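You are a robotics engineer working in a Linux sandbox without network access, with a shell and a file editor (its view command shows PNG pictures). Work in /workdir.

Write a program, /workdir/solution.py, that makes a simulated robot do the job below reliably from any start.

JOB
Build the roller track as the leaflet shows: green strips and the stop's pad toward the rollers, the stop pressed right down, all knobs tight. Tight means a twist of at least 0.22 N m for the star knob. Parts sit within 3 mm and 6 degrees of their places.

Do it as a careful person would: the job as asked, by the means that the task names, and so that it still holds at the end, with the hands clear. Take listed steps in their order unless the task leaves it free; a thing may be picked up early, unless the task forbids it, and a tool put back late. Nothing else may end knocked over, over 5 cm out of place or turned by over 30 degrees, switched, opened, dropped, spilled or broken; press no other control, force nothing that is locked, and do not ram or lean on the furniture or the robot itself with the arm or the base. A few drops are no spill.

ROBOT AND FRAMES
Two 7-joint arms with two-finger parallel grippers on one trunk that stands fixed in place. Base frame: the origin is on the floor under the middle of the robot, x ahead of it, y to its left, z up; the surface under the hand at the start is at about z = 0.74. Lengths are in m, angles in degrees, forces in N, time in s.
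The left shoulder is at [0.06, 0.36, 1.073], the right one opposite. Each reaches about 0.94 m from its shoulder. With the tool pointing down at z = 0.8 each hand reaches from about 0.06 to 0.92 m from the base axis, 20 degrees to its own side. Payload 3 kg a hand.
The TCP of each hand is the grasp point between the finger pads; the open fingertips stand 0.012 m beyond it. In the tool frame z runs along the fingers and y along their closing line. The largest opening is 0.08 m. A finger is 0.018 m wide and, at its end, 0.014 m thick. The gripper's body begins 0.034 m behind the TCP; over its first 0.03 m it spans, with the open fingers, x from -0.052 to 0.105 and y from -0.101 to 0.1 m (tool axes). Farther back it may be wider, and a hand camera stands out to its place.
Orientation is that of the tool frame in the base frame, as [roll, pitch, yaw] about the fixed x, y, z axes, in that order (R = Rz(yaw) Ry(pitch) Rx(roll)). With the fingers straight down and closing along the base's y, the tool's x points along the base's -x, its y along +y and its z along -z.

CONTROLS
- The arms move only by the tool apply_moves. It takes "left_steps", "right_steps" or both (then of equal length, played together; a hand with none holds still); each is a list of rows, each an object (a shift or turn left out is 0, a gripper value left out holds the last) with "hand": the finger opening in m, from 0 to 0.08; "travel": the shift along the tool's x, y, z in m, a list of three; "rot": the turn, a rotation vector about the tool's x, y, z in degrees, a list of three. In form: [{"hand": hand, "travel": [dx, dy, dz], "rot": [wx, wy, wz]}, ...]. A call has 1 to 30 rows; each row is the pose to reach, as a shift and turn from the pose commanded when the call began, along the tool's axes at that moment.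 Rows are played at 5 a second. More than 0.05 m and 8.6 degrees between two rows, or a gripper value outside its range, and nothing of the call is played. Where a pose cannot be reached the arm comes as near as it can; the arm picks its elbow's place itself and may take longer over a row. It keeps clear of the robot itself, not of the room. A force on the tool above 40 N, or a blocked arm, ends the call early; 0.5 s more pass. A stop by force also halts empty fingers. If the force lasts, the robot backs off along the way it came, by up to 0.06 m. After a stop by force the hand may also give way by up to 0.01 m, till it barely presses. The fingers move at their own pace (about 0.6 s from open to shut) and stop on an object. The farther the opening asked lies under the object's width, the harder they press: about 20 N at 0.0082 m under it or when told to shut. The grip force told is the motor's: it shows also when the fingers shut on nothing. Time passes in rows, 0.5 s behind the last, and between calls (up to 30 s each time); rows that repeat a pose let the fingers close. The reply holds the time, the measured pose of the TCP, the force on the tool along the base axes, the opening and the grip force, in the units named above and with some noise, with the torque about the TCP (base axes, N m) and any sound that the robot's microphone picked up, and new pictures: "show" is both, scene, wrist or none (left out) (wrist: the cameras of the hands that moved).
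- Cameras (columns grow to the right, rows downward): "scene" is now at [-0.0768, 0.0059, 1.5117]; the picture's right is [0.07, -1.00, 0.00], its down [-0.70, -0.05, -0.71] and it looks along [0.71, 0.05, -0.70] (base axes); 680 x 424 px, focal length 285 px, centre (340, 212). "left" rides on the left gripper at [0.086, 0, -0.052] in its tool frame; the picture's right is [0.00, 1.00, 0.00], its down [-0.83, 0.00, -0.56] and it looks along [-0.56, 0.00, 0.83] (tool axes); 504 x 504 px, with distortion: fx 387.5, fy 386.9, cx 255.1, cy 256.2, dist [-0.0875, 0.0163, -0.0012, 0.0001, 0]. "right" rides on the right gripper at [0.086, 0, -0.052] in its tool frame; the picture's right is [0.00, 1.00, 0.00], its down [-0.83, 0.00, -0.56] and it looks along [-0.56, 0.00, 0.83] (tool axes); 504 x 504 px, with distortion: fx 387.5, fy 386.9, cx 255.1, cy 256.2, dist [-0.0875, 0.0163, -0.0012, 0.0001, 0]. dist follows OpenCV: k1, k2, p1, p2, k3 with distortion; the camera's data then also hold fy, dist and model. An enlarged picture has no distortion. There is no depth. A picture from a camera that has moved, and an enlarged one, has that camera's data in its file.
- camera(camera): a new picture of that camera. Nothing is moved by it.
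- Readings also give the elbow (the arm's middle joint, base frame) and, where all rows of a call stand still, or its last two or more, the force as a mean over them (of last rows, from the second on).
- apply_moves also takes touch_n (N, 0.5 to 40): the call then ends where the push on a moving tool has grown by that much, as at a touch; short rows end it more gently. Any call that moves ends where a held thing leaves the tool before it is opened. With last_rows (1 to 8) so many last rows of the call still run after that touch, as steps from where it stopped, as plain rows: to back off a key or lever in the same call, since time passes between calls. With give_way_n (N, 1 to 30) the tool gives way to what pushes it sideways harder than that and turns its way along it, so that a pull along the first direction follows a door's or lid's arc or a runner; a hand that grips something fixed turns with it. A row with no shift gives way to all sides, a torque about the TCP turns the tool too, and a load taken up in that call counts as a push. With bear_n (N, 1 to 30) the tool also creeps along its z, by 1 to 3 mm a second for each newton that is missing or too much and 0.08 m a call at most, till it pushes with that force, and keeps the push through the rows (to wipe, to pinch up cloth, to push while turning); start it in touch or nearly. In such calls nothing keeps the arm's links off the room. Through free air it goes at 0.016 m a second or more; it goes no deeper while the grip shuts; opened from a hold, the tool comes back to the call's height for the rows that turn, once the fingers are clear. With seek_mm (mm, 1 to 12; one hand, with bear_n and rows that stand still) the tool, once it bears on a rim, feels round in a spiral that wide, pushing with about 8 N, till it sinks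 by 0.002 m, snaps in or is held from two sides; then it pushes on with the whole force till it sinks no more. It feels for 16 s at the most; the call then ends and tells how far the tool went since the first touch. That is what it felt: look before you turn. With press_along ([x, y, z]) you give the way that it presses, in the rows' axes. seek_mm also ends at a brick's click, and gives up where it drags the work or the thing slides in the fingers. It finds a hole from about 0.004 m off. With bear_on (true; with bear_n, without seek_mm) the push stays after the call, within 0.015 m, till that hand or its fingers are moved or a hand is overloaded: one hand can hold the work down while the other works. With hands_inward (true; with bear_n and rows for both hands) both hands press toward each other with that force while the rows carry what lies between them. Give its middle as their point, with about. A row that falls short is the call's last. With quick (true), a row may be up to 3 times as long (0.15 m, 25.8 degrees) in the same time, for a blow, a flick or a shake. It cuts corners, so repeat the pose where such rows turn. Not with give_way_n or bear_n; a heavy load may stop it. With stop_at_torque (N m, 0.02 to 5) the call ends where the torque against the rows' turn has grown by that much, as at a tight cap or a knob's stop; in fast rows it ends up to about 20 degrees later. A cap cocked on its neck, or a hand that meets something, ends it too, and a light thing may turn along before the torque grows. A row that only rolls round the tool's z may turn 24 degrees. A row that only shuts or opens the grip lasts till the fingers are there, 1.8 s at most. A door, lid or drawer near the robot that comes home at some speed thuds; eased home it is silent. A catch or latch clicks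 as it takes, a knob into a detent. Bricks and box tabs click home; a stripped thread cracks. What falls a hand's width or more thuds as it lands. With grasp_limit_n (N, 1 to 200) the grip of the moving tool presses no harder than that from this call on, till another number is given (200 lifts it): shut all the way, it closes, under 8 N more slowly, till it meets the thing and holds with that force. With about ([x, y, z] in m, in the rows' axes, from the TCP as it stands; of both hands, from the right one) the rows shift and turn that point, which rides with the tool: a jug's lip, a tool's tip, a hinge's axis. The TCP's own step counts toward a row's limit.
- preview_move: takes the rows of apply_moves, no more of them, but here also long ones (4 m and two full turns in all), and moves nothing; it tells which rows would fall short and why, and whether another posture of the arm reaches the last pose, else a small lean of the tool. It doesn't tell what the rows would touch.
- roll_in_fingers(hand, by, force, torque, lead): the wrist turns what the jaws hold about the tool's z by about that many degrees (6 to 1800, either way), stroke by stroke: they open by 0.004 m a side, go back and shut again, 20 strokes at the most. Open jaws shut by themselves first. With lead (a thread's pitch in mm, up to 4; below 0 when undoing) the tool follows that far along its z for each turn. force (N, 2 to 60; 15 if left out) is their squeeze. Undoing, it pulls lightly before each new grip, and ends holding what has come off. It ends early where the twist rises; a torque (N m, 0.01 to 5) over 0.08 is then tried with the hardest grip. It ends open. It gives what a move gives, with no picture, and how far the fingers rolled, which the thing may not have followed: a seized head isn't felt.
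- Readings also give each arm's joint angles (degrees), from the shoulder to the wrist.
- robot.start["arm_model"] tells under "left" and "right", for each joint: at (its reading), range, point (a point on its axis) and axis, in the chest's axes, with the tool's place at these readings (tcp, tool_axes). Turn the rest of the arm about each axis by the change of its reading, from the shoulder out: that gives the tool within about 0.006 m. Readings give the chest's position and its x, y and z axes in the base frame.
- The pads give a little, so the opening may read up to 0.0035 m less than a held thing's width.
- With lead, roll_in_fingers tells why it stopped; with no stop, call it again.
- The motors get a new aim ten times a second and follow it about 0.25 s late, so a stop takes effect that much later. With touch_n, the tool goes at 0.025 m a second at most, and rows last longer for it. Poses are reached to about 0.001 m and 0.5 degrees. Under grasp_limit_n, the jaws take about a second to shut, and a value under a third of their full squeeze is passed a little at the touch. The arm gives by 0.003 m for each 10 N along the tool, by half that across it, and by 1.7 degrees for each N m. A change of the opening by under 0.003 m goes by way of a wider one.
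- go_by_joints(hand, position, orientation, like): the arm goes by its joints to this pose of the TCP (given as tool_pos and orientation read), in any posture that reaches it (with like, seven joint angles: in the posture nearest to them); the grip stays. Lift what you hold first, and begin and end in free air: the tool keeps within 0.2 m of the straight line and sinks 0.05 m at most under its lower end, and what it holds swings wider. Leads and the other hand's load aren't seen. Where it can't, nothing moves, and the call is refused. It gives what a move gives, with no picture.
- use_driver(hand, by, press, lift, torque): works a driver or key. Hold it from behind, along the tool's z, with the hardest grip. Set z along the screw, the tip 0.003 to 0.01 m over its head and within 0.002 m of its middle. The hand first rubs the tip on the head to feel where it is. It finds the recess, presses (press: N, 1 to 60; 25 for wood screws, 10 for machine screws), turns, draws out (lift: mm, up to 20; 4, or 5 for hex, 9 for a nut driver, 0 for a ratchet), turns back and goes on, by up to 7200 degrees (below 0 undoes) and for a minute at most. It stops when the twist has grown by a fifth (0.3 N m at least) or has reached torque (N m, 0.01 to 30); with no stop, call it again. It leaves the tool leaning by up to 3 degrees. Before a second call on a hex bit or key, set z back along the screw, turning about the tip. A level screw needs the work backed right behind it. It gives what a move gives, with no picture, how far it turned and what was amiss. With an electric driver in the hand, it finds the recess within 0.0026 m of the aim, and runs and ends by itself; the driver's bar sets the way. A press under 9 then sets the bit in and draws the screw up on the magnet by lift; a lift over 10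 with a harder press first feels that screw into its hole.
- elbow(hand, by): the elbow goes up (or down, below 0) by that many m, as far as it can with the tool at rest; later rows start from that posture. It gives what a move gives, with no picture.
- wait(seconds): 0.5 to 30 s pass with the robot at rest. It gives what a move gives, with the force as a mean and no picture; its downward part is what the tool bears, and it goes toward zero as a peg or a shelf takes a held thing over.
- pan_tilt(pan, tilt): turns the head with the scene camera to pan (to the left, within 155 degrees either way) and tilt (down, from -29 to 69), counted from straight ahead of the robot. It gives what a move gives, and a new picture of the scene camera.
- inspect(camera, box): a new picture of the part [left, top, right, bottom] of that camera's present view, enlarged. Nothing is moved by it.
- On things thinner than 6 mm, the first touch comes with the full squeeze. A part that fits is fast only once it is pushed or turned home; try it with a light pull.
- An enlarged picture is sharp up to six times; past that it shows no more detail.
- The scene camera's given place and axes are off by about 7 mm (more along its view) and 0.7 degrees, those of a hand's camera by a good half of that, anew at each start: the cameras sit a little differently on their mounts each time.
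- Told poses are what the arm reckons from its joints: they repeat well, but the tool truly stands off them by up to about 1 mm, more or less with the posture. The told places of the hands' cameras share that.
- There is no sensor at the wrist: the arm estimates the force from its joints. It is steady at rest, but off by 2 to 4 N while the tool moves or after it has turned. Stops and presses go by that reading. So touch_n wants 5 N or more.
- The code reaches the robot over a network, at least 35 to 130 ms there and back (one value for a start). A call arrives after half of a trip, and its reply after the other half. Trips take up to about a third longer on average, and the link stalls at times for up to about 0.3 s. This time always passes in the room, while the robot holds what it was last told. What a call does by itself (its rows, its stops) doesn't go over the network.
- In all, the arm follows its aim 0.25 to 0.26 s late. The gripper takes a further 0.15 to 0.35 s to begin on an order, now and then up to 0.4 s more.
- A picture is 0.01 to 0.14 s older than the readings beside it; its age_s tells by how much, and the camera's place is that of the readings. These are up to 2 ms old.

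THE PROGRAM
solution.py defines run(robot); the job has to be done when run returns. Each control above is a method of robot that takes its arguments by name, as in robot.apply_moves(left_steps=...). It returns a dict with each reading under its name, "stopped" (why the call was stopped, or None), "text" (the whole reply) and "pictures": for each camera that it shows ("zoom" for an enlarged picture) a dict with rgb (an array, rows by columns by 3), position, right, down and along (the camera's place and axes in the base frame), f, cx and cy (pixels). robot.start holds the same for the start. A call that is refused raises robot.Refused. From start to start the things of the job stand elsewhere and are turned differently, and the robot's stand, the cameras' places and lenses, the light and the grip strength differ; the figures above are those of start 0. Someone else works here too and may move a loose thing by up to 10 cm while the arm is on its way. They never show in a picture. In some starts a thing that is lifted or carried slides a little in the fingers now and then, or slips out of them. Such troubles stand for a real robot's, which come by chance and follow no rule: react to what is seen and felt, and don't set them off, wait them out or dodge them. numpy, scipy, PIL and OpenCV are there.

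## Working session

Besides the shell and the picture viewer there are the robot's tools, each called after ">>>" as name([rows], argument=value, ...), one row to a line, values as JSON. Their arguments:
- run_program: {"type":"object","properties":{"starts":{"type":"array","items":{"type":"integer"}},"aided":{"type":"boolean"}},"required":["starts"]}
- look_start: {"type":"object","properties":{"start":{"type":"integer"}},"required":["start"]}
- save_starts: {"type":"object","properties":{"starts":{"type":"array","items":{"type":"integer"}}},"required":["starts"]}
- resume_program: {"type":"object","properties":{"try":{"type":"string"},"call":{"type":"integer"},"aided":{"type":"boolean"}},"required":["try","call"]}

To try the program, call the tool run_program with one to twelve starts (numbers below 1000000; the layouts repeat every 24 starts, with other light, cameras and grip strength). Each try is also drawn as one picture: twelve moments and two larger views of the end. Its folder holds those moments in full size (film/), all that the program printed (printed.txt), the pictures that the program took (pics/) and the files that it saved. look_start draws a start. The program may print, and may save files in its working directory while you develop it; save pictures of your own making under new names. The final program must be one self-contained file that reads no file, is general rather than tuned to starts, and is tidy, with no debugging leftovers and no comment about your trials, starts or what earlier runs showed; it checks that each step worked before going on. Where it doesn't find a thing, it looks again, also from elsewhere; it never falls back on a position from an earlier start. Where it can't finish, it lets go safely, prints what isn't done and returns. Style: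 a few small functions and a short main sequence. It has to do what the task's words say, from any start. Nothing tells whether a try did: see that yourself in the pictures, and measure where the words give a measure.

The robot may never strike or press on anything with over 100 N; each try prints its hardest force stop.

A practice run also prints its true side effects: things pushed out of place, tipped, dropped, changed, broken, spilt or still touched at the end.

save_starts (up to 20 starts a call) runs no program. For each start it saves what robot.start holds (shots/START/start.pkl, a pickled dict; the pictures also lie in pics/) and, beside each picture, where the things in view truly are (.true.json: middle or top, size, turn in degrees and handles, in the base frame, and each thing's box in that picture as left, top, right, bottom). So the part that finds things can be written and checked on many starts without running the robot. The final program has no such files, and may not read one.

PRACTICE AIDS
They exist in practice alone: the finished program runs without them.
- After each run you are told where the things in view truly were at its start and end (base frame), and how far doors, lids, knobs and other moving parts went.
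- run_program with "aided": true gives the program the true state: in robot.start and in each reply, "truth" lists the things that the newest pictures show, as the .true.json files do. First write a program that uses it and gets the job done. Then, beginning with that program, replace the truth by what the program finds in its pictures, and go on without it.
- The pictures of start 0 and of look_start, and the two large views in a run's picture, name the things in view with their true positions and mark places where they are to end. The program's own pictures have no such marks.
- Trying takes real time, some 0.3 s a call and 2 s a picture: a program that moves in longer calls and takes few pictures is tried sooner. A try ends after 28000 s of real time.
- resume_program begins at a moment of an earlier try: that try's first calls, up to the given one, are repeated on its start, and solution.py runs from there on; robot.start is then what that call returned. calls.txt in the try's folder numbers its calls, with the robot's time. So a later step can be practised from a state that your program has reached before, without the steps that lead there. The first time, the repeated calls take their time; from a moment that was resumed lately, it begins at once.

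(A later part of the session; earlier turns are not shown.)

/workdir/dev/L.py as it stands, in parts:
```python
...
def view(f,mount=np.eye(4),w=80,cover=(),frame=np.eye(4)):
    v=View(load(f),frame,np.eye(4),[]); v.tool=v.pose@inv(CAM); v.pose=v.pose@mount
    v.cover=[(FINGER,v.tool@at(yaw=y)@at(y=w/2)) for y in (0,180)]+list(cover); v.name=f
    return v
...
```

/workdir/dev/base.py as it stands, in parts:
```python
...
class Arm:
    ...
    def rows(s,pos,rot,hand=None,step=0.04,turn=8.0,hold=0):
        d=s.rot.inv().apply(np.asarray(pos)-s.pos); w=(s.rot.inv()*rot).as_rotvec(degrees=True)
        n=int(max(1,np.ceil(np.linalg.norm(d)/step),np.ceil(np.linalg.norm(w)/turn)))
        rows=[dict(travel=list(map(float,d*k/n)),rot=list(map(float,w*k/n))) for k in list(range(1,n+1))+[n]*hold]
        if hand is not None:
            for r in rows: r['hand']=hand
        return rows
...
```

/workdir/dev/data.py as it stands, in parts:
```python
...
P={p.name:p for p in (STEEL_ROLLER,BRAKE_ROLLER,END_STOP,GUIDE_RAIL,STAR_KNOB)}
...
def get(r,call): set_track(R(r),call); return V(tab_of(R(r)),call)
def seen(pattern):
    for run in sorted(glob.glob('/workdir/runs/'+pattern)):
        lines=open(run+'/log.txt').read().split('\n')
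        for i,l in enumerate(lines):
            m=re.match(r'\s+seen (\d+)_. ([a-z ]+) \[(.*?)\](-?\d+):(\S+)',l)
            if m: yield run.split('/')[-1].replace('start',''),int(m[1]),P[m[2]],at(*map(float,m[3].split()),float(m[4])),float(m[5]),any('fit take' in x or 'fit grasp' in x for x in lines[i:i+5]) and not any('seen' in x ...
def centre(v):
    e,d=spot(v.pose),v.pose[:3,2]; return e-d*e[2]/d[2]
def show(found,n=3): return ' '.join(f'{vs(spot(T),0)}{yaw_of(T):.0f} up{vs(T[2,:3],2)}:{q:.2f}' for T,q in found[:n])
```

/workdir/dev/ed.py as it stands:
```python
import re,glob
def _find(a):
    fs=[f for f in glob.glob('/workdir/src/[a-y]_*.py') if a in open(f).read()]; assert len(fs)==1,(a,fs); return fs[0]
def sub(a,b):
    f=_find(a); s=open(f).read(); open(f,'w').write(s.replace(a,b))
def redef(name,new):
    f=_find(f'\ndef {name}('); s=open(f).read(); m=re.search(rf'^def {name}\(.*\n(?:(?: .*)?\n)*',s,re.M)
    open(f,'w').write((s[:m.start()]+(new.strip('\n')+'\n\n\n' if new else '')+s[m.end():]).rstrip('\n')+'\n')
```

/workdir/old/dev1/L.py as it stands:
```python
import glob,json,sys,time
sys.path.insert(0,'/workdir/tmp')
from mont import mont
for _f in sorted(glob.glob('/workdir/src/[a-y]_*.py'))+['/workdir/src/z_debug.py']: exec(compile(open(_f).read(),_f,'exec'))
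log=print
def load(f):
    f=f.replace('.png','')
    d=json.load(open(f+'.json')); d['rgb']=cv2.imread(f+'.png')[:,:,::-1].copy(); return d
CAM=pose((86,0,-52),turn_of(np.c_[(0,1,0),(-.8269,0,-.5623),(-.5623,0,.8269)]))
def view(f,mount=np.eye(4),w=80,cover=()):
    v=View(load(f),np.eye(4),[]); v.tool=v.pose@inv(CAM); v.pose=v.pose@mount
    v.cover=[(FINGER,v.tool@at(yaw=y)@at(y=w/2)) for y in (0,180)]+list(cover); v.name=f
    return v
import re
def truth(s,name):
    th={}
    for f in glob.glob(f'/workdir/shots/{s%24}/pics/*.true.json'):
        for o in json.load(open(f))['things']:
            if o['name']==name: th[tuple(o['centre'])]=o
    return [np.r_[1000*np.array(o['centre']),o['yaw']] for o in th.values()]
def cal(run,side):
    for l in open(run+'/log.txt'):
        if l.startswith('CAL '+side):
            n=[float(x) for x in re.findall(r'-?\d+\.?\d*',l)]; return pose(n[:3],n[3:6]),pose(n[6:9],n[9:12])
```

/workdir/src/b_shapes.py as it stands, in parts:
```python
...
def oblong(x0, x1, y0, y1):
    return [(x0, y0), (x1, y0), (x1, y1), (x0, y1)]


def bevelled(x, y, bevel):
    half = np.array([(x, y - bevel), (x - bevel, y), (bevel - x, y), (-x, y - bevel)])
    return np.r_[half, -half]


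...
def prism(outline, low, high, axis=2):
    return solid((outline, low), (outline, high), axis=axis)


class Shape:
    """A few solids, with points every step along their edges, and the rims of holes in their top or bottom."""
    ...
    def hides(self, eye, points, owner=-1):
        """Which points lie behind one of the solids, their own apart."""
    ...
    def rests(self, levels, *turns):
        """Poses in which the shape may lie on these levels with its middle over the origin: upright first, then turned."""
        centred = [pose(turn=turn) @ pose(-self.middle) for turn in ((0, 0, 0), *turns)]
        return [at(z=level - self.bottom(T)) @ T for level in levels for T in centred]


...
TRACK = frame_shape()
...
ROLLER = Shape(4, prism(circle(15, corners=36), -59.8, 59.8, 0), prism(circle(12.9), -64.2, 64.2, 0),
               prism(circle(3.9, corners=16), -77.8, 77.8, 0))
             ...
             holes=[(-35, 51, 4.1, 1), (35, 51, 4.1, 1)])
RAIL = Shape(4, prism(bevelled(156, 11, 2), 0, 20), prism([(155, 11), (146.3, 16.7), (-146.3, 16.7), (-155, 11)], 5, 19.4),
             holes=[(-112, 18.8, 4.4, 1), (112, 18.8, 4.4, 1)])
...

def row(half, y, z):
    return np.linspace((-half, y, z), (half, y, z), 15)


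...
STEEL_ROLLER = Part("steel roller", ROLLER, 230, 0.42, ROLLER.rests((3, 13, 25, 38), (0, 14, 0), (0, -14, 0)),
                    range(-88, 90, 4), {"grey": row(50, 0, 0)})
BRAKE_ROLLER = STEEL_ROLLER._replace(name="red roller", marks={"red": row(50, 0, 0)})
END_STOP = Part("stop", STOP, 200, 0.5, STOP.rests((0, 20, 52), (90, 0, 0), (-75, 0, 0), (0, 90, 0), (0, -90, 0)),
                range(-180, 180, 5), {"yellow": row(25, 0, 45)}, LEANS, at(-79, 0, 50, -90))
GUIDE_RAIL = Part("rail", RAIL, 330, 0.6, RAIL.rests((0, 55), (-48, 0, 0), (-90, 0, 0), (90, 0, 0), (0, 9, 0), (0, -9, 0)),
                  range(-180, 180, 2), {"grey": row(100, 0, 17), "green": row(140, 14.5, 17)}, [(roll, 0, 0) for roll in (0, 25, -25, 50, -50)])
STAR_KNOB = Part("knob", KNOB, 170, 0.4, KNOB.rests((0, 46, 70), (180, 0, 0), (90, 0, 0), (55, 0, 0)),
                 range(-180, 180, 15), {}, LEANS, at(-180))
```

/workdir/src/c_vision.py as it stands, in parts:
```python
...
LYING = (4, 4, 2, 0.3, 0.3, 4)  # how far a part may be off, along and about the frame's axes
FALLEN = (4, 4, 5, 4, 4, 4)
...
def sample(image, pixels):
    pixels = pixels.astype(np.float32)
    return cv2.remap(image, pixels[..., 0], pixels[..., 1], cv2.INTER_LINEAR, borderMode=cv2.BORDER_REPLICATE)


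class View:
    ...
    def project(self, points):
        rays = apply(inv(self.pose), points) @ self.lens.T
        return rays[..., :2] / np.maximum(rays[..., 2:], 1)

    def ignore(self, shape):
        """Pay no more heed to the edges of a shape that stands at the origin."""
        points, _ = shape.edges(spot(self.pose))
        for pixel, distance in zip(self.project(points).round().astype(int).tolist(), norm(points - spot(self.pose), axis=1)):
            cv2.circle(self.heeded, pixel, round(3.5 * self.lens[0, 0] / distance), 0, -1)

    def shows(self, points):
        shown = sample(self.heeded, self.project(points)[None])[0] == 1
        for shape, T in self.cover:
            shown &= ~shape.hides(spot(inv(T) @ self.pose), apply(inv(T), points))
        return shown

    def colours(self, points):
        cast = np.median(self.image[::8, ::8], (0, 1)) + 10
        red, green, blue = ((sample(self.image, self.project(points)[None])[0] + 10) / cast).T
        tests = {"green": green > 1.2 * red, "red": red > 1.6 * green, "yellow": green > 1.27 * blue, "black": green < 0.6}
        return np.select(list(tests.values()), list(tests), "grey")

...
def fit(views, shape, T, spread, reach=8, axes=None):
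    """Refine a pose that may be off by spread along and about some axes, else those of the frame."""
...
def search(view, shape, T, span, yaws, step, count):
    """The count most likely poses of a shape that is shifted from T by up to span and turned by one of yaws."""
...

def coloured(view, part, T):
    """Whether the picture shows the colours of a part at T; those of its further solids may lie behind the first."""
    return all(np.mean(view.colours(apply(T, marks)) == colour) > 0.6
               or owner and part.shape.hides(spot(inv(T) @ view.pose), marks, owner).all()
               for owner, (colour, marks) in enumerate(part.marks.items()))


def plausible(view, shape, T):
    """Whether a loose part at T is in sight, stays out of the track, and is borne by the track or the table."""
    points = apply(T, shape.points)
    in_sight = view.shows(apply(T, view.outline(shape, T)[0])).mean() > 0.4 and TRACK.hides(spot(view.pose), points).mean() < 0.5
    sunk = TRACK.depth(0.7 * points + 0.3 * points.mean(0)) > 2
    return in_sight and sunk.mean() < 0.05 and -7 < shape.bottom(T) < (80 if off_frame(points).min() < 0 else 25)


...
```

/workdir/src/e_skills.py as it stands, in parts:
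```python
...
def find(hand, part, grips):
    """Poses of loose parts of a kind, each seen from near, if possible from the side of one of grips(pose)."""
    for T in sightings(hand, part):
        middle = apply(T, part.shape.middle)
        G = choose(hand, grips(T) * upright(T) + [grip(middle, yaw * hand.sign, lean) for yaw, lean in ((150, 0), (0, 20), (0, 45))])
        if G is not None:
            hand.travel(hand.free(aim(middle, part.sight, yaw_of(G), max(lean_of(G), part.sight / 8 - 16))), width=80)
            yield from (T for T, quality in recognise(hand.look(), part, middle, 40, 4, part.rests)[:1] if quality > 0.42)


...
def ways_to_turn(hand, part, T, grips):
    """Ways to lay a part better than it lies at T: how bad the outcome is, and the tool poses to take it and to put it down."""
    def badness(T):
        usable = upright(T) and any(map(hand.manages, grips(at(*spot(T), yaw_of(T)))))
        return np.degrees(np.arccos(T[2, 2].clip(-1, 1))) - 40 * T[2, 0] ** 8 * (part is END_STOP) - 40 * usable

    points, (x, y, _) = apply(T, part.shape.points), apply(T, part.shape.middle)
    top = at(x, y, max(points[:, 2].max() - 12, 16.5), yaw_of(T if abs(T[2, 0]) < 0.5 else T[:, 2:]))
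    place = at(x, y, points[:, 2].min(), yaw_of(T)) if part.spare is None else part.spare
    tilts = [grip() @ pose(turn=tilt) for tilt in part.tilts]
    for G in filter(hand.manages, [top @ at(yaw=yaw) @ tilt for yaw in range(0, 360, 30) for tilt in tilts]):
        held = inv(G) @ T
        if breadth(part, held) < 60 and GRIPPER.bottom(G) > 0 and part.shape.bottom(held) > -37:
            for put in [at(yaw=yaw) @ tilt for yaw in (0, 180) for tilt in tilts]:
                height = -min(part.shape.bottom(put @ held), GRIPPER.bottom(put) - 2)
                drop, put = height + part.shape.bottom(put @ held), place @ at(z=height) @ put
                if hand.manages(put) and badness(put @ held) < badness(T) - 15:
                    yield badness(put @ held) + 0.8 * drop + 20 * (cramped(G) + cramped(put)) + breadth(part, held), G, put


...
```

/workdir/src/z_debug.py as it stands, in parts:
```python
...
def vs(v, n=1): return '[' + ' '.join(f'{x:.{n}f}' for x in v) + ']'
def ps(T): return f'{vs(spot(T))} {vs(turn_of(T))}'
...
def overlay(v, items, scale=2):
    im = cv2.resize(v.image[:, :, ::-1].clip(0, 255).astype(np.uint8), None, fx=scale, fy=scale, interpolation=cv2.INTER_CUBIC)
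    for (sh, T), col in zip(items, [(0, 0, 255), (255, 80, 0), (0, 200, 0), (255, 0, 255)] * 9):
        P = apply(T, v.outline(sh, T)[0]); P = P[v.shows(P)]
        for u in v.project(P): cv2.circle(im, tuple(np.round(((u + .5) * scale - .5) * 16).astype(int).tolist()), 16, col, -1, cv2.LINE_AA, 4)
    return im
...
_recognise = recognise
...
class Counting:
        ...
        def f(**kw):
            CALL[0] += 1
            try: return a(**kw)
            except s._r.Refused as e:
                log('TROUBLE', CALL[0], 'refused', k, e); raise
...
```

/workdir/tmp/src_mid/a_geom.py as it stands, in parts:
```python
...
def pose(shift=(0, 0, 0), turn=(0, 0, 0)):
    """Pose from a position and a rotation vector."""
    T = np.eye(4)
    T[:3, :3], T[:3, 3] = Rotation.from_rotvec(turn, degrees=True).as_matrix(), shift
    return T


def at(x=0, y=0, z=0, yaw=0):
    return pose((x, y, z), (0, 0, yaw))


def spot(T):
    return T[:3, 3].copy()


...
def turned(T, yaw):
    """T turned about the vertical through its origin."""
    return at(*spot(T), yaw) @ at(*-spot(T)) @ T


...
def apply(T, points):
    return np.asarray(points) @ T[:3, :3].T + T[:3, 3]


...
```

```bash
cd /workdir && cat dev/t38.py dev/t37.py dev/mock.py; grep -n "seen" runs/028_*/log.txt | cut -c1-200 | head -40
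```

```text
import mock
from mock import *
mock.R=R=Robot(0); hs={s:Hand(R,s) for s in('left','right')}
for h in hs.values(): find_frame(h)
g=lambda T:[T @ grip((0, 4, 42), yaw, lean) for yaw, lean in ((180, -10), (180, -20), (0, 28))]
for side,p,x,y,k in ('left',END_STOP,-100,450,1),('left',END_STOP,0,300,2),('left',END_STOP,-150,250,2),('left',END_STOP,-20,80,11),('right',END_STOP,-20,-60,11),('right',END_STOP,-140,-30,1),('right',STAR_KNOB,80,-330,2),('right',STAR_KNOB,-200,-330,2),('left',STAR_KNOB,-100,250,2):
    out=[]
    for yaw in range(0,360,40):
        T=at(x,y,0,yaw)@p.rests[k]; w=min(ways_to_turn(hs[side],p,T,g),key=lambda w:w[0],default=None)
        out.append(f'{lean_of(w[1]):.0f}>{lean_of(w[2]):.0f}:{w[0]:.0f}' if w else '-')
    print(side,p.name,x,y,k,*out)
import mock,random
from mock import *
def hook(R):
    if R.n==2:
        k=0
        for p in R.parts:
            m=apply(p[1],p[0].shape.middle)
            if p[0] is STAR_KNOB: k+=1; p[1]=at(*m[:2],0,random.uniform(0,360))@p[0].rests[(1,1,2,3,1)[k]]
            if p[0] is END_STOP: p[1]=at(*m[:2],0,random.uniform(0,360))@p[0].rests[random.choice((1,2))]
            if p[0] is GUIDE_RAIL: p[1]=at(*m[:2],0,yaw_of(p[1]))@p[0].rests[random.choice((1,2,3))]
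    print(' ',R.step) if R.n in (8,11,12,13,16,18,20) else 0
HOOK.append(hook)
for n in map(int,sys.argv[1:]): random.seed(n); dry(n)
"""kinematic dry run with true vision: reach, wrist range and collisions"""
import L
from L import *
F0=at(827,12,740)
Hand.note=L._note; L.check=L._check; L.job=L._job
NAMES={'steel roller':(STEEL_ROLLER,90),'brake roller':(BRAKE_ROLLER,90),'end stop':(END_STOP,90),'guide rail':(GUIDE_RAIL,0),'star knob':(STAR_KNOB,0)}
BODY=Shape(12, solid((oblong(-30, 30, -101, 101), -70), (oblong(-20, 20, -100, 100), -38)),prism(oblong(-50, 104, -25, 25), -70, -41))
import copy
FR=copy.deepcopy(TRACK)
class Robot:
    class Refused(Exception): pass
    def __init__(s,n,rng=None):
        s.T={'left':at(562,340,1030)@grip(yaw=180),'right':at(630,-284,1090)@grip(yaw=180)}; s.w={'left':80,'right':80}; s.held={}; s.notes={}; s.calls=s.rows=0; s.step=''
        s.parts=[[p,at(*(o[:2]-spot(F0)[:2]),0,o[3]+d)@p.rests[0]] for k,(p,d) in NAMES.items() for o in truth(n,k)]
    def reply(s):
        s.calls+=1; r={'stopped':None}
        for k,T in s.T.items(): r.update({k+'_tool_pos':spot(T)/1000,k+'_orientation':Rotation.from_matrix(T[:3,:3]).as_euler('xyz',degrees=True),k+'_width':s.w[k]/1000})
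        return r
    def wait(s,seconds): return s.reply()
    def say(s,k,T): s.notes.setdefault((s.step,k),f'{vs(spot(T),0)}{yaw_of(T):.0f}')
    def put(s,k,T):
        s.T[k]=T; G=inv(F0)@T; h=H[k]; s.rows+=1
        ray=spot(T)-(60,360*h.sign,1073); a=np.arccos(unit(ray)@T[:3,2])-np.radians(23)
        if ray@ray+225**2-450*norm(ray)*np.cos(a)>716**2: s.say(k+' reach',G)
        if abs(h.twist(G))>160: s.say(k+' twist',G)
        if apply(G,BODY.points)[:,2].min()<1: s.say(k+' table',G)
        mine=s.held.get(k,(None,))[0]
        if mine is not None: mine[1]=G@s.held[k][1]
        for name,sh,P in [('frame',FR,at())]+[(p.name,p.shape,P) for p,P in s.parts if mine is None or P is not mine[1]]:
            if norm(spot(P-G))>(330 if sh is FR or sh is RAIL else 200) or G[2,3]>200: continue
            if (BODY.depth(apply(inv(G)@P,sh.points))>0).any(): s.say(k+' body-'+name,G)
            if mine is not None and s.fast and (mine[0].shape.depth(apply(inv(at(z=1.5)@mine[1])@P,sh.points))>0).any(): s.say(k+' load-'+name,G)
    def go_by_joints(s,hand,position,orientation,like):
        s.fast=True; s.put(hand,pose(1000*np.array(position),Rotation.from_euler('xyz',orientation,degrees=True).as_rotvec(degrees=True))); return s.reply()
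    def apply_moves(s,**o):
        s.fast='touch_n' not in o and 'stop_at_torque' not in o
        for k in s.T:
            T0=s.T[k]; last=at()
            for r in o.get(k+'_steps',[]):
                P=pose(1000*np.array(r['travel']),r['rot']); assert norm(spot(P-last))<50 and norm(turn_of(inv(last)@P))<8.6; last=P
                if 'hand' in r:
                    if r['hand']>0:
                        s.w[k]=1000*r['hand']
                        if k in s.held: s.settle(s.held.pop(k)[0])
                    elif k not in s.held and s.w[k]>0:
                        G=inv(F0)@s.T[k]; near=[p for p in s.parts if (p[0].shape.depth(apply(inv(p[1])@G,[(0,0,z) for z in (0,5,9)]))>0).any()]
                        s.w[k]=np.ptp(apply(inv(G)@near[0][1],near[0][0].shape.points)[:,1]) if near else 0
                        if near: s.held[k]=near[0],inv(G)@near[0][1]
                s.put(k,T0@P)
        return s.reply()
    def settle(s,p):
        T=p[1]
        if T[2,2]<.999 and p[0].shape is not ROLLER:
            r=max(p[0].rests,key=lambda r:(-abs(r[2,2]-T[2,2]) if p[0] is STAR_KNOB else r[2,:3]@T[2,:3])-r[2,3]*1e-4); m=apply(T,p[0].shape.middle)
            p[1]=min((at(*m[:2],50*(off_frame(m)<0),y)@r for y in range(360)),key=lambda N:norm(turn_of(N@inv(T))))
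            print('   let go',[f'{vs(spot(inv(F0)@G),0)} roll {np.degrees(np.arcsin(G[2,1])):.0f} yaw {yaw_of(G):.0f} lean {lean_of(G):.0f}' for G in s.T.values() if G[2,3]<900],'up',vs(T[2,:3],2),f'bottom {p[0].shape.bottom(T):.0f}','->',vs(p[1][2,:3],2))
        else: p[1]=at(z=1.5*(s.step.split()[1] not in('tighten_knob',)))@T
class FakeView:
    def __init__(s,h): s.pose=h.pose@CAM; s.cover=[]
    def sees(s,P):
        c=apply(inv(s.pose),P); return (abs(c[:,:2]/c[:,2:])<0.62).all(1).mean()>0.7
Hand.look=lambda h: FakeView(h)
def find_frame(h): h.pose=inv(F0)@h.frame@h.pose; h.frame=F0
def recognise(view,part,point,span,count,rests):
    out=[(T,.8) for p,T in sorted(R.parts,key=lambda p:norm(spot(p[1])-point)) if p.name==part.name and abs(apply(T,p.shape.middle)-point)[:2].max()<span+4 and view.sees(apply(T,p.shape.points)) and TRACK.depth(apply(T,[p.shape.middle]))[0]<1 and (len(rests)>1 or T[2,2]>.99)]
    return [(turned(T,wrap(yaw_of(T),180)-yaw_of(T)) if part.shape is ROLLER else T,q) for T,q in out]
def refit(views,part,T,spread,**k):
    p=min((p for p in R.parts if p[0].name==part.name),key=lambda p:norm(spot(p[1]-T)))
    name=R.step.split()[1]
    if name=='press_stop' or name=='fit_far_rail' and len(views)>1: p[1]=T
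    if name=='tighten_knob': p[1]=at(*spot(T)[:2],70)
    return pose(spot(p[1]),turn_of(T)) if part.shape is ROLLER else p[1]
def attempt(hands,step,*a):
    H.update({h.side:h for h in hands}); R.n=getattr(R,'n',-1)+1; R.step=f'{R.n} {step.__name__}'
    if HOOK: HOOK[0](R)
    return L._attempt(hands,step,*a)
H={}; HOOK=[]
L.find_frame,L.recognise,L.refit,L.attempt=find_frame,recognise,refit,attempt; L.fit=lambda *a:(at(),0)
def dry(n):
    global R
    R=Robot(n); built.clear(); TRACK.__dict__.update(copy.deepcopy(FR.__dict__)); left_at.clear(); barred.clear(); said=[]; L.print=lambda *a:said.append(' '.join(a)); L._run(R)
    print(n,R.calls,R.rows,said if len(said)>1 else '',*[f'\n    {a}: {b} {c}' for (a,b),c in R.notes.items()])
if __name__=='__main__':
    for n in map(int,sys.argv[1:]): dry(n)
12:    seen 0279_r rail [-235.8 -356.5 -0.5]-1:0.99
29:    seen 0295_r rail
31:    seen 0297_r rail [-239.3 -328.3 12.6]-17:0.80 up[-0.0 -1.0 0.0]
33:    seen 0299_r rail [-240.2 -328.2 12.0]-18:0.69 up[0.0 -1.0 -0.0]
43:    seen 0309_r rail
45:    seen 0311_r rail
47:    seen 0313_r rail [-235.9 -321.6 12.4]-17:0.65 up[-0.0 -1.0 -0.0]
49:    seen 0315_r rail [-236.8 -321.3 12.1]-17:0.72 up[0.0 -1.0 -0.0]
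59:    seen 0325_r rail
61:    seen 0327_r rail
63:    seen 0329_r rail [-233.5 -314.3 12.1]-16:0.68 up[0.0 -1.0 -0.0]
65:    seen 0331_r rail [-233.0 -314.6 12.5]-16:0.72 up[-0.0 -1.0 -0.0]
75:    seen 0341_r rail [-229.3 -306.7 12.4]-15:0.72 up[-0.0 -1.0 -0.0]
85:    seen 0351_r rail [-227.0 -300.7 12.4]-15:0.72 up[-0.0 -1.0 -0.0]
95:    seen 0361_r rail
97:    seen 0363_r rail [-226.8 -293.3 12.6]-15:0.71 up[0.0 -1.0 -0.0]
99:    seen 0365_r rail [-226.4 -293.4 12.2]-15:0.70 up[0.0 -1.0 -0.0]
117:    seen 0382_r rail
119:    seen 0384_r rail
121:    seen 0386_r rail [-223.9 -286.8 12.1]-13:0.68 up[0.0 -1.0 -0.0]
123:    seen 0388_r rail [-224.0 -287.2 11.9]-13:0.67 up[-0.0 -1.0 -0.0]
133:    seen 0398_r rail
135:    seen 0400_r rail [-222.4 -280.1 13.4]-13:0.73 up[0.0 -1.0 -0.0]
137:    seen 0402_r rail [-221.9 -280.1 12.3]-13:0.65 up[0.0 -1.0 -0.0]
147:    seen 0412_r rail
149:    seen 0414_r rail
151:    seen 0416_r rail [-218.2 -273.5 12.8]-12:0.71 up[-0.0 -1.0 -0.0]
153:    seen 0418_r rail [-218.6 -273.8 12.4]-12:0.76 up[0.0 -1.0 -0.0]
163:    seen 0428_r rail
165:    seen 0430_r rail [-217.6 -266.8 13.4]-12:0.68 up[0.0 -1.0 -0.0]
167:    seen 0432_r rail
169:    seen 0434_r rail [-216.8 -266.7 12.6]-12:0.70 up[-0.0 -1.0 -0.0]
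171:    seen 0436_r rail
173:    seen 0438_r rail
175:    seen 0440_r rail
177:    seen 0442_r rail
179:    seen 0444_r rail
181:    seen 0446_r rail [-217.7 -267.0 11.6]-12:0.81 up[-0.0 -1.0 0.0]
183:    seen 0448_r rail
185:    seen 0450_r rail
```

```bash
cd /workdir && export OMP_NUM_THREADS=1 && dev/pm 3 1 028_55:309 028_55:315o 028_55:311 028_55:432 028_55:448 028_55:446o && cat > dev/t42.py <<'E'
from data import *
import time
part=GUIDE_RAIL
for c,x,y in (309,-236,-321),(311,-236,-321),(325,-233,-314),(361,-226,-293),(432,-217,-267),(448,-217,-267),(315,-236,-321):
    v=get('028_55',c); v.ignore(TRACK)
    T0=at(x,y,12.3,-14)@pose(turn=(-90,0,0))
    T,q=max((fit([v],part.shape,turned(T0,d),FALLEN,8) for d in (-3,0,3)),key=lambda f:f[1])
    print(c,ps(T),f'{q:.2f}',coloured(v,part,T),plausible(v,part.shape,T),[dict(zip(*np.unique(v.colours(apply(T,m)),return_counts=True))) for m in part.marks.values()], part.shape.hides(spot(inv(T)@v.pose),part.marks['green'],1).mean(), vs(spot(inv(T)@v.pose),0))
E
cd dev && python3 t42.py 2>&1 | sed 's/np\.[a-z_0-9]*//g'
```

```text
309 [-237.2 -321.2 11.5] [-91.2 12.2 -14.2] 0.82 True False [{('grey'): (15)}, {('green'): (11), ('grey'): (4)}] 1.0 [-30 -334 -41]
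311 [-235.6 -321.4 11.6] [-91.7 13.7 -12.5] 0.74 True True [{('grey'): (15)}, {('green'): (15)}] 1.0 [13 -404 -89]
325 [-234.5 -314.2 11.5] [-91.1 12.1 -13.9] 0.80 True False [{('grey'): (15)}, {('green'): (11), ('grey'): (4)}] 1.0 [-32 -335 -39]
361 [-227.2 -293.3 11.5] [-91.2 10.8 -12.3] 0.83 True False [{('grey'): (15)}, {('green'): (10), ('grey'): (5)}] 1.0 [-33 -335 -40]
432 [-218.0 -266.6 11.1] [-90.8 8.7 -10.2] 0.82 True False [{('grey'): (15)}, {('green'): (2), ('grey'): (13)}] 1.0 [-36 -329 -29]
448 [-218.3 -266.8 11.0] [-90.9 8.8 -10.3] 0.77 True False [{('grey'): (15)}, {('green'): (3), ('grey'): (12)}] 1.0 [-36 -329 -30]
315 [-237.3 -321.1 11.4] [-90.9 12.4 -13.9] 0.80 True False [{('grey'): (15)}, {('green'): (9), ('grey'): (6)}] 1.0 [-31 -329 -36]
```

View /workdir/tmp/m.jpg

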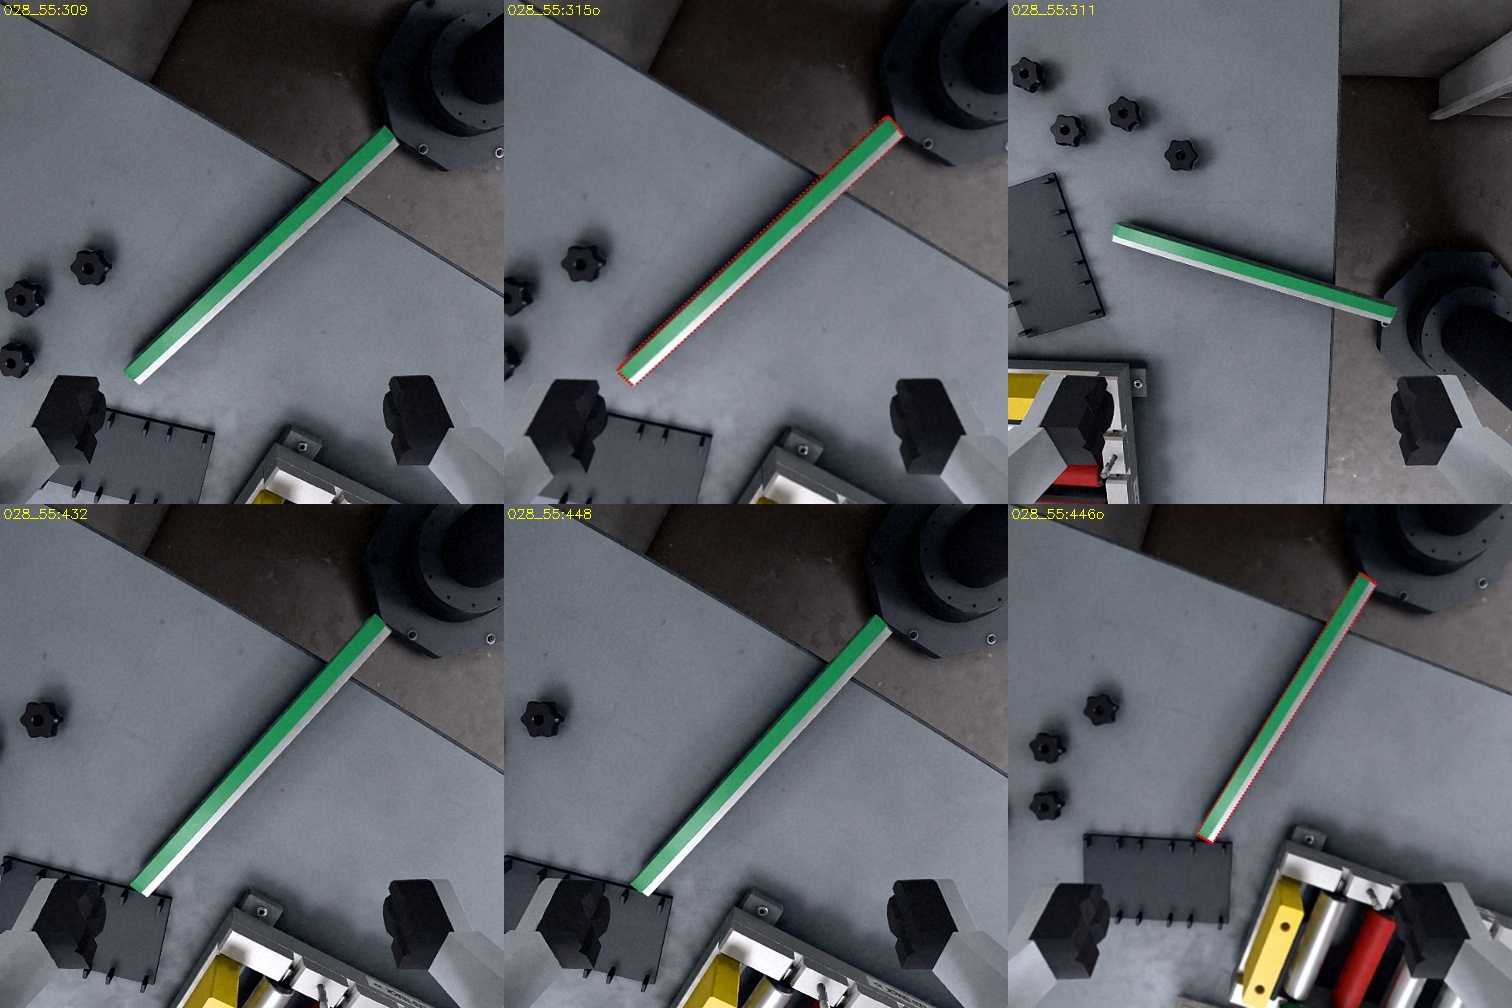

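```bash
cd /workdir && export OMP_NUM_THREADS=1 && cd dev && cat t32.py && python3 - <<'E'
from ed import *
redef('coloured','''
def coloured(view, part, T):
    """Whether the picture shows the colours of a part at T; of two coloured solids, one may hide the other."""
    for owner, (colour, marks) in enumerate(part.marks.items()):
        hidden = part.shape.hides(spot(inv(T) @ view.pose), marks, owner) & (len(part.marks) > 1)
        if np.mean(hidden | (view.colours(apply(T, marks)) == colour)) < 0.7:
            return False
    return True
''')
sub('''def row(half, y, z):
    return np.linspace((-half, y, z), (half, y, z), 15)''','''def rows(half, y, *heights):
    return np.array([(x, y, z) for x in np.linspace(-half, half, 15) for z in heights])''')
sub('{"grey": row(50, 0, 0)}','{"grey": rows(50, 0, 0)}')
sub('{"red": row(50, 0, 0)}','{"red": rows(50, 0, 0)}')
sub('{"yellow": row(25, 0, 45)}','{"yellow": rows(25, 0, 15, 45), "black": rows(40, 17, 44)}')
sub('{"grey": row(100, 0, 17), "green": row(140, 14.5, 17)}','{"grey": rows(100, 0, 10, 17), "green": rows(140, 14.5, 17)}')
sub('badness(T) - 15','badness(T) - 30')
sub('if quality > 0.42)','if quality > part.sure)')
E
cat > t42.py <<'E'
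from data import *
import time
part=GUIDE_RAIL
for c,x,y,span in (309,-236,-321,40),(311,-236,-321,290),(325,-233,-314,40),(432,-217,-267,40),(448,-217,-267,40):
    v=get('028_55',c); t=time.time(); print(c,show(L._recognise(v,part,np.array((x,y,12.)),span,4 if span<50 else 12,part.rests)),f'{time.time()-t:.0f}s')
E
python3 t42.py
```

```text
from data import *
import subprocess
for r,c,p,pt in ('025_55',194,'rail',None),('025_55',192,'rail',(-215,225,12)),('025_56',497,'knob',None),('025_56',499,'knob',(-177,-333,11)),('025_70',622,'knob',None),('025_70',624,'knob',(36,-255,11)),('025_63',79,'steel roller',None),('025_63',162,'steel roller',None),('025_50',146,'stop',(25,470,26)):
    v=get(r,c); t=time.time()
    f=recognise(v,P[p],centre(v),290,12,P[p].rests) if pt is None else recognise(v,P[p],np.array(pt),24,4,P[p].rests)
    print(r,c,f'{time.time()-t:.0f}s',show(f))
309  9s
311 [-230 -302 11]-17 up[-0.00 1.00 -0.01]:0.51 99s
325 [-228 -295 12]-16 up[0.00 1.00 -0.02]:0.50 13s
432 [-213 -247 12]-12 up[0.00 1.00 -0.03]:0.64 12s
448 [-213 -247 12]-12 up[-0.00 1.00 -0.04]:0.55 12s
```

```bash
cd /workdir/dev && export OMP_NUM_THREADS=1 && cat > t42.py <<'E'
from data import *
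part=GUIDE_RAIL; ims=[]
for c,x,y,yaw in (325,-228,-295,-16),(432,-213,-247,-12):
    v=get('028_55',c); T,q=fit([v],RAIL,at(x,y,12,yaw)@pose(turn=(90,0,0)),FALLEN); print(q,ps(T))
    for e in (-150,150):
        u=(v.project(apply(T,[(e,10,10)]))[0]*8).astype(int)
        for items in [],[(RAIL,T)]:
            im=overlay(v,items,8); ims.append(im[u[1]-180:u[1]+180,u[0]-180:u[0]+180])
cv2.imwrite('../tmp/m.jpg',np.vstack([np.hstack(ims[:4]),np.hstack(ims[4:])]))
E
python3 t42.py
```

```text
0.6501924119740876 [-228.6 -293.7 11.6] [95.3 -14.8 -11.3]
0.8094805028168068 [-213.6 -246.1 12.2] [94.9 -10.5 -8.4]
```

View /workdir/tmp/m.jpg

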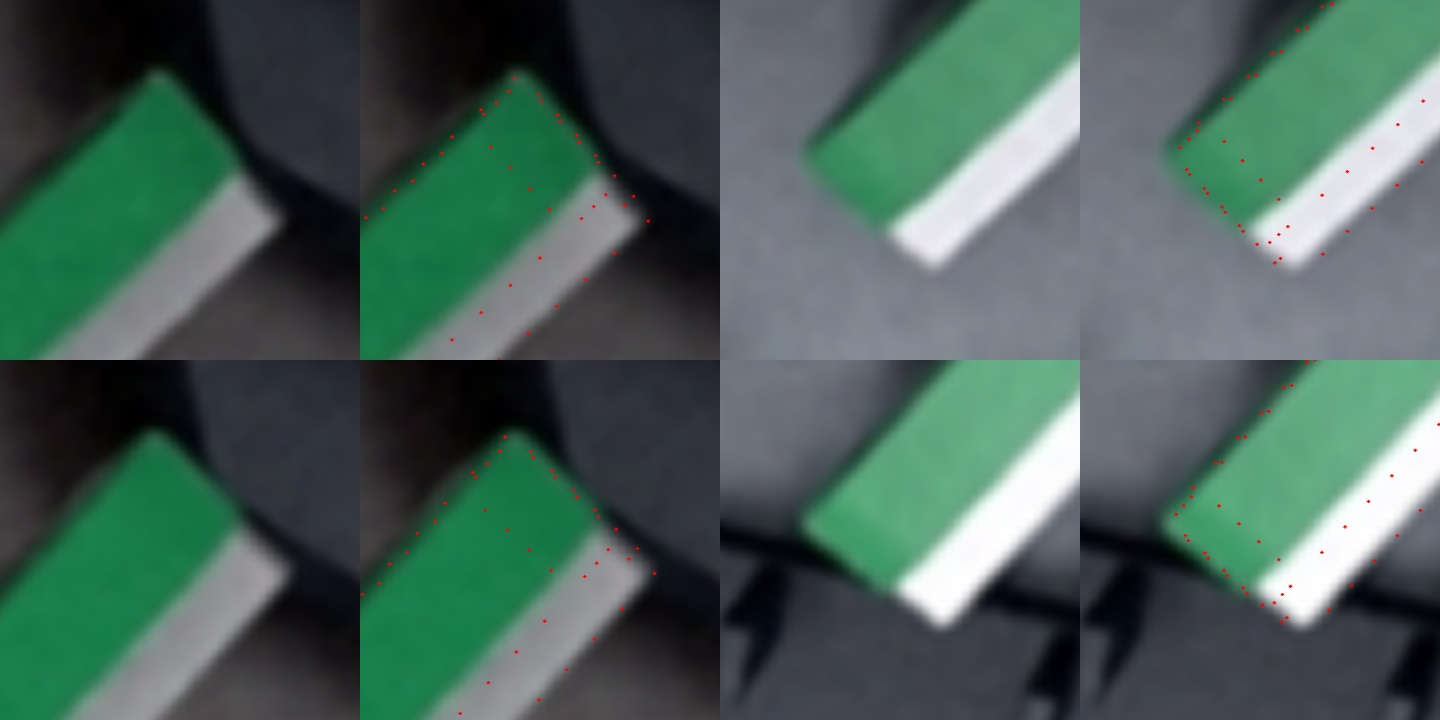

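```bash
cd /workdir/dev && export OMP_NUM_THREADS=1 && cat > t42.py <<'E'
from data import *
cases=[('028_55',325,at(-228,-295,12,-16)@pose(turn=(90,0,0))),('028_55',432,at(-213,-247,12,-12)@pose(turn=(90,0,0))),('028_55',311,at(-230,-302,12,-17)@pose(turn=(90,0,0))),('028_55',446,at(-213,-247,12,-12)@pose(turn=(90,0,0)))]
cases+=[(r,c,T) for r,c,p,T,q,near in seen('025*') if p is GUIDE_RAIL and q>.6][:44]
views=[(get(r,c),T) for r,c,T in cases]
for z0,z1,x0,x1,y1,b in (5,19.4,155,146.3,16.7,2),(7,19.4,156,146,16.7,2),(8,19.4,156,146,16.7,2),(8,20,156,146,17,2),(7,19,156,146,17,2),(7,19,156,146,17,1),(8,19,156,146,17,1.4),(8,19,156,146,17,0):
    S=Shape(4, prism(bevelled(156, 11, b) if b else oblong(-156,156,-11,11), 0, 20), prism([(x0, 11), (x1, y1), (-x1, y1), (-x0, 11)], z0, z1), holes=[(-112, 18.8, 4.4, 1), (112, 18.8, 4.4, 1)])
    f=[fit([v],S,T,FALLEN if i<4 else LYING) for i,(v,T) in enumerate(views)]; q=np.array([x[1] for x in f])
    print(z0,z1,x0,x1,y1,b,q[:4],[round(float(x[0][2,2]),2) for x in f[:4]],q[4:].mean().round(3),np.sort(q[4:])[:4],np.mean([spot(inv(v[1])@x[0]) for v,x in zip(views[4:],f[4:])],0))
E
python3 t42.py
```

```text
5 19.4 155 146.3 16.7 2 [0.65 0.81 0.64 0.69] [-0.11, -0.09, -0.01, -0.09] 0.907 [0.63 0.63 0.7  0.72] [-0.02 -0.04 -0.04]
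7 19.4 156 146 16.7 2 [0.84 0.92 0.83 0.99] [-0.11, -0.05, -0.01, -0.06] 0.916 [0.64 0.64 0.74 0.76] [-0.02 -0.05 -0.07]
8 19.4 156 146 16.7 2 [0.95 0.88 0.9  0.95] [-0.0, -0.0, 0.02, -0.05] 0.917 [0.64 0.65 0.74 0.76] [-0.02 -0.01 -0.03]
8 20 156 146 17 2 [0.96 0.96 0.67 0.96] [-0.09, -0.07, -0.17, -0.03] 0.893 [0.57 0.57 0.6  0.69] [-0.   -0.29 -0.34]
7 19 156 146 17 2 [0.96 0.96 0.83 0.99] [-0.07, -0.07, -0.02, -0.08] 0.916 [0.63 0.63 0.74 0.76] [-0.02 -0.15 -0.23]
7 19 156 146 17 1 [0.89 0.96 0.82 0.97] [-0.06, -0.07, -0.02, -0.07] 0.911 [0.64 0.65 0.73 0.74] [-0.03 -0.15 -0.26]
8 19 156 146 17 1.4 [0.95 0.92 0.87 0.92] [0.0, -0.01, 0.01, -0.05] 0.914 [0.6  0.62 0.75 0.76] [-0.02 -0.13 -0.23]
8 19 156 146 17 0 [0.89 0.91 0.86 0.89] [0.0, -0.01, 0.01, -0.05] 0.923 [0.56 0.71 0.75 0.79] [-0.03 -0.13 -0.2 ]
```

```bash
cd /workdir/dev && export OMP_NUM_THREADS=1 && python3 - <<'E'
from ed import *
sub('prism([(155, 11), (146.3, 16.7), (-146.3, 16.7), (-155, 11)], 5, 19.4)','prism([(156, 11), (146, 16.7), (-146, 16.7), (-156, 11)], 8, 19.4)')
sub('(-48, 0, 0)','(-53, 0, 0)')
E
cat > t32.py <<'E'
from data import *
for r,c,p,pt in ('025_55',192,'rail',(-215,225,12)),('028_55',309,'rail',(-236,-321,12)),('028_55',448,'rail',(-217,-267,12)),('025_56',499,'knob',(-177,-333,11)),('025_70',624,'knob',(36,-255,11)),('025_50',146,'stop',(25,470,26)),('028_55',311,'rail',None):
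    v=get(r,c); t=time.time()
    f=L._recognise(v,P[p],centre(v),290,12,P[p].rests) if pt is None else L._recognise(v,P[p],np.array(pt),40,4,P[p].rests)
    print(r,c,f'{time.time()-t:.0f}s',show(f))
E
cat > t43.py <<'E'
from data import *
from collections import Counter
n=Counter()
for r,c,p,T,q,near in seen('02[45]*'):
    if p is STAR_KNOB or q<.6: continue
    v=get(r,c); ok=coloured(v,p,T); n[p.name,ok]+=1
    if not ok: print(r,c,p.name,vs(spot(T)),q,[dict(Counter(map(str,v.colours(apply(T,m))))) for m in p.marks.values()])
    if p.shape is not ROLLER: n[p.name,'flipped',coloured(v,p,T@at(y=5.7,yaw=180))]+=1
print(n)
E
(python3 t43.py > ../tmp/t43.txt 2>&1 &) ; python3 t32.py; sleep 20; tail -20 ../tmp/t43.txt
```

```text
025_55 192 11s [-229 228 9]-104 up[-0.01 -0.80 0.60]:0.82
028_55 309 3s [-230 -303 11]-17 up[-0.00 1.00 0.01]:0.86
028_55 448 4s [-213 -248 10]-12 up[-0.01 1.00 -0.00]:0.84
025_56 499 4s [-177 -334 20]60 up[0.01 0.02 -1.00]:0.50
025_70 624 3s [37 -256 21]-153 up[0.00 0.01 -1.00]:0.48
025_50 146 0s [25 469 -0]-15 up[-0.00 -0.00 1.00]:0.78
028_55 311 100s 
025_50 144 stop [25.3 468.6 -0.2] 0.92 [{'yellow': 30}, {'yellow': 11, 'black': 4}]
025_50 159 stop [25.0 468.8 -0.2] 0.91 [{'yellow': 30}, {'yellow': 11, 'black': 4}]
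025_50 264 rail [-277.3 -258.5 -0.1] 0.79 [{'black': 10, 'grey': 20}, {'green': 11, 'black': 4}]
025_62 244 rail [-250.9 -278.6 0.2] 0.79 [{'black': 7, 'grey': 23}, {'black': 5, 'green': 10}]
Counter({('steel roller', True): 125, ('rail', 'flipped', False): 90, ('rail', True): 88, ('stop', 'flipped', False): 70, ('stop', True): 68, ('red roller', True): 37, ('stop', False): 2, ('rail', False): 2})
```

```bash
cd /workdir/dev && export OMP_NUM_THREADS=1 && python3 - <<'E'
from ed import *
redef('coloured','''
def coloured(view, part, T):
    """Whether the picture shows the colours of a part at T, as far as they are in sight."""
    for owner, (colour, marks) in enumerate(part.marks.items()):
        shown = view.shows(apply(T, marks)) & ~part.shape.hides(spot(inv(T) @ view.pose), marks, owner)
        if np.sum(view.colours(apply(T, marks))[shown] == colour) < 0.6 * shown.sum():
            return False
    return True
''')
sub('{"grey": rows(50, 0, 0)}','{"grey": rows(50, 0, 13)}')
sub('{"red": rows(50, 0, 0)}','{"red": rows(50, 0, 13)}')
sub(', "black": rows(40, 17, 44)}','}')
E
cat > t42.py <<'E'
from data import *
v=get('028_55',311); part=GUIDE_RAIL; v.ignore(TRACK); print(centre(v))
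for T in search(v,RAIL,at(*centre(v)[:2])@part.rests[3],290,part.yaws,330/65,12):
    T1,q=fit([v],RAIL,T,FALLEN,6); print(show([(T,0),(T1,q)]),coloured(v,part,T1),plausible(v,RAIL,T1))
E
(python3 t42.py > ../tmp/t42.txt 2>&1 &) ; python3 t43.py | tail; cat ../tmp/t42.txt
```

```text
024_45 127 steel roller [171.1 -118.7 18.1] 1.0 [{'grey': 5, 'black': 3, 'yellow': 7}]
Counter({('steel roller', True): 124, ('rail', True): 90, ('rail', 'flipped', False): 90, ('stop', True): 70, ('stop', 'flipped', True): 70, ('red roller', True): 37, ('steel roller', False): 1})
[-240.89 -328.07    0.  ]
[-231 -303 11]-16 up[0.00 1.00 0.00]:0.00 [-230 -302 10]-17 up[0.00 1.00 0.02]:0.89 False True
[-236 -319 11]164 up[0.00 1.00 0.00]:0.00 [-235 -317 11]163 up[-0.01 1.00 0.02]:0.45 False True
[-211 -309 11]-16 up[0.00 1.00 0.00]:0.00 [-211 -307 8]-17 up[-0.01 1.00 0.02]:0.22 False True
[-191 -314 11]-16 up[0.00 1.00 0.00]:0.00 [-190 -314 9]-17 up[0.02 1.00 0.02]:0.27 False True
[-262 -293 11]-16 up[0.00 1.00 0.00]:0.00 [-263 -292 9]-16 up[-0.02 1.00 0.02]:0.34 False True
[-170 -319 11]-16 up[0.00 1.00 0.00]:0.00 [-171 -319 8]-17 up[0.01 1.00 0.02]:0.21 False True
[-226 -293 11]-20 up[0.00 1.00 0.00]:0.00 [-225 -293 9]-21 up[0.00 1.00 -0.02]:0.33 False True
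[-201 -329 11]164 up[0.00 1.00 0.00]:0.00 [-199 -328 14]163 up[-0.02 1.00 0.02]:0.11 False True
[-170 -339 11]164 up[0.00 1.00 0.00]:0.00 [-173 -340 7]164 up[0.02 1.00 0.02]:0.12 False True
[-186 -334 11]164 up[0.00 1.00 0.00]:0.00 [-186 -331 11]164 up[0.02 1.00 0.02]:0.10 False True
[-216 -288 11]-18 up[0.00 1.00 0.00]:0.00 [-216 -287 11]-17 up[0.00 1.00 0.04]:0.17 False True
[-221 -334 11]162 up[0.00 1.00 0.00]:0.00 [-221 -333 13]163 up[-0.00 1.00 0.05]:0.31 True True
```

```bash
cd /workdir/dev && export OMP_NUM_THREADS=1 && python3 - <<'E'
from ed import *
redef('coloured','''
def coloured(view, part, T):
    """Whether the picture shows the colours of a part at T; a strip or pad may cover the body, and the body them."""
    for owner, (colour, marks) in enumerate(part.marks.items()):
        covered = part.shape.hides(spot(inv(T) @ view.pose), marks, owner) & (part.shape is not ROLLER)
        if np.mean(covered | (view.colours(apply(T, marks)) == colour)) < 0.6:
            return False
    return True
''')
sub('{"grey": rows(50, 0, 13)}','{"grey": rows(50, 0, 0)}')
sub('{"red": rows(50, 0, 13)}','{"red": rows(50, 0, 0)}')
sub('{"grey": rows(100, 0, 10, 17), "green": rows(140, 14.5, 17)}','{"grey": rows(100, 0, 4, 9, 13, 17), "green": rows(140, 14.5, 12, 15, 18)}')
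E
(python3 t43.py > ../tmp/t43.txt 2>&1 &) ; python3 t32.py; tail -20 ../tmp/t43.txt
```

```text
025_55 192 10s [-229 228 9]-104 up[-0.01 -0.80 0.60]:0.82
028_55 309 4s [-230 -303 11]-17 up[-0.00 1.00 0.01]:0.86
028_55 448 3s [-213 -248 10]-12 up[-0.01 1.00 -0.00]:0.84
025_56 499 3s [-177 -334 20]60 up[0.01 0.02 -1.00]:0.50
025_70 624 3s [37 -256 21]-153 up[0.00 0.01 -1.00]:0.48
025_50 146 0s [25 469 -0]-15 up[-0.00 -0.00 1.00]:0.78
028_55 311 89s 
Counter({('steel roller', True): 125, ('rail', True): 90, ('rail', 'flipped', False): 90, ('stop', True): 70, ('stop', 'flipped', True): 70, ('red roller', True): 37})
```

```bash
cd /workdir/dev && export OMP_NUM_THREADS=1 && cat > t42.py <<'E'
from data import *
v=get('028_55',311); part=GUIDE_RAIL; v.ignore(TRACK)
T,q=fit([v],RAIL,at(-230,-302,11,-17)@pose(turn=(90,0,0)),FALLEN,6); print(q,spot(inv(T)@v.pose))
for o,(c,m) in enumerate(part.marks.items()):
    print(c,''.join(x[0] if x!='green' else 'G' for x in v.colours(apply(T,m)))); print(c,''.join('01'[int(x)] for x in RAIL.hides(spot(inv(T)@v.pose),m,o)))
cast = np.median(v.image[::8, ::8], (0, 1)) + 10; print(cast, ((sample(v.image, v.project(apply(T,m))[None])[0] + 10) / cast)[::6])
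E
python3 t42.py
```

```text
0.9001212520394299 [ 16.57 408.33  98.9 ]
grey GGGGGGGGGGGGGGGGGGGGGGGGGGGGGGGGGGGGGGGGGGGGGGGGGGGGgGGGgGGG
grey 011001100110011001100110011001100110011001100110011001100110
green GGGGGGGGGGGGGGGGGGGGGGGGGGGGGGGGGGGGGGGGGGGGG
green 000000000000000000000000000000000000000000000
[112.12 117.03 122.26] [[0.35 1.18 0.71]
 [0.38 1.21 0.74]
 [0.38 1.25 0.74]
 [0.39 1.27 0.77]
 [0.44 1.32 0.8 ]
 [0.71 1.42 0.97]
 [1.13 1.63 1.28]
 [1.03 1.55 1.19]]
```

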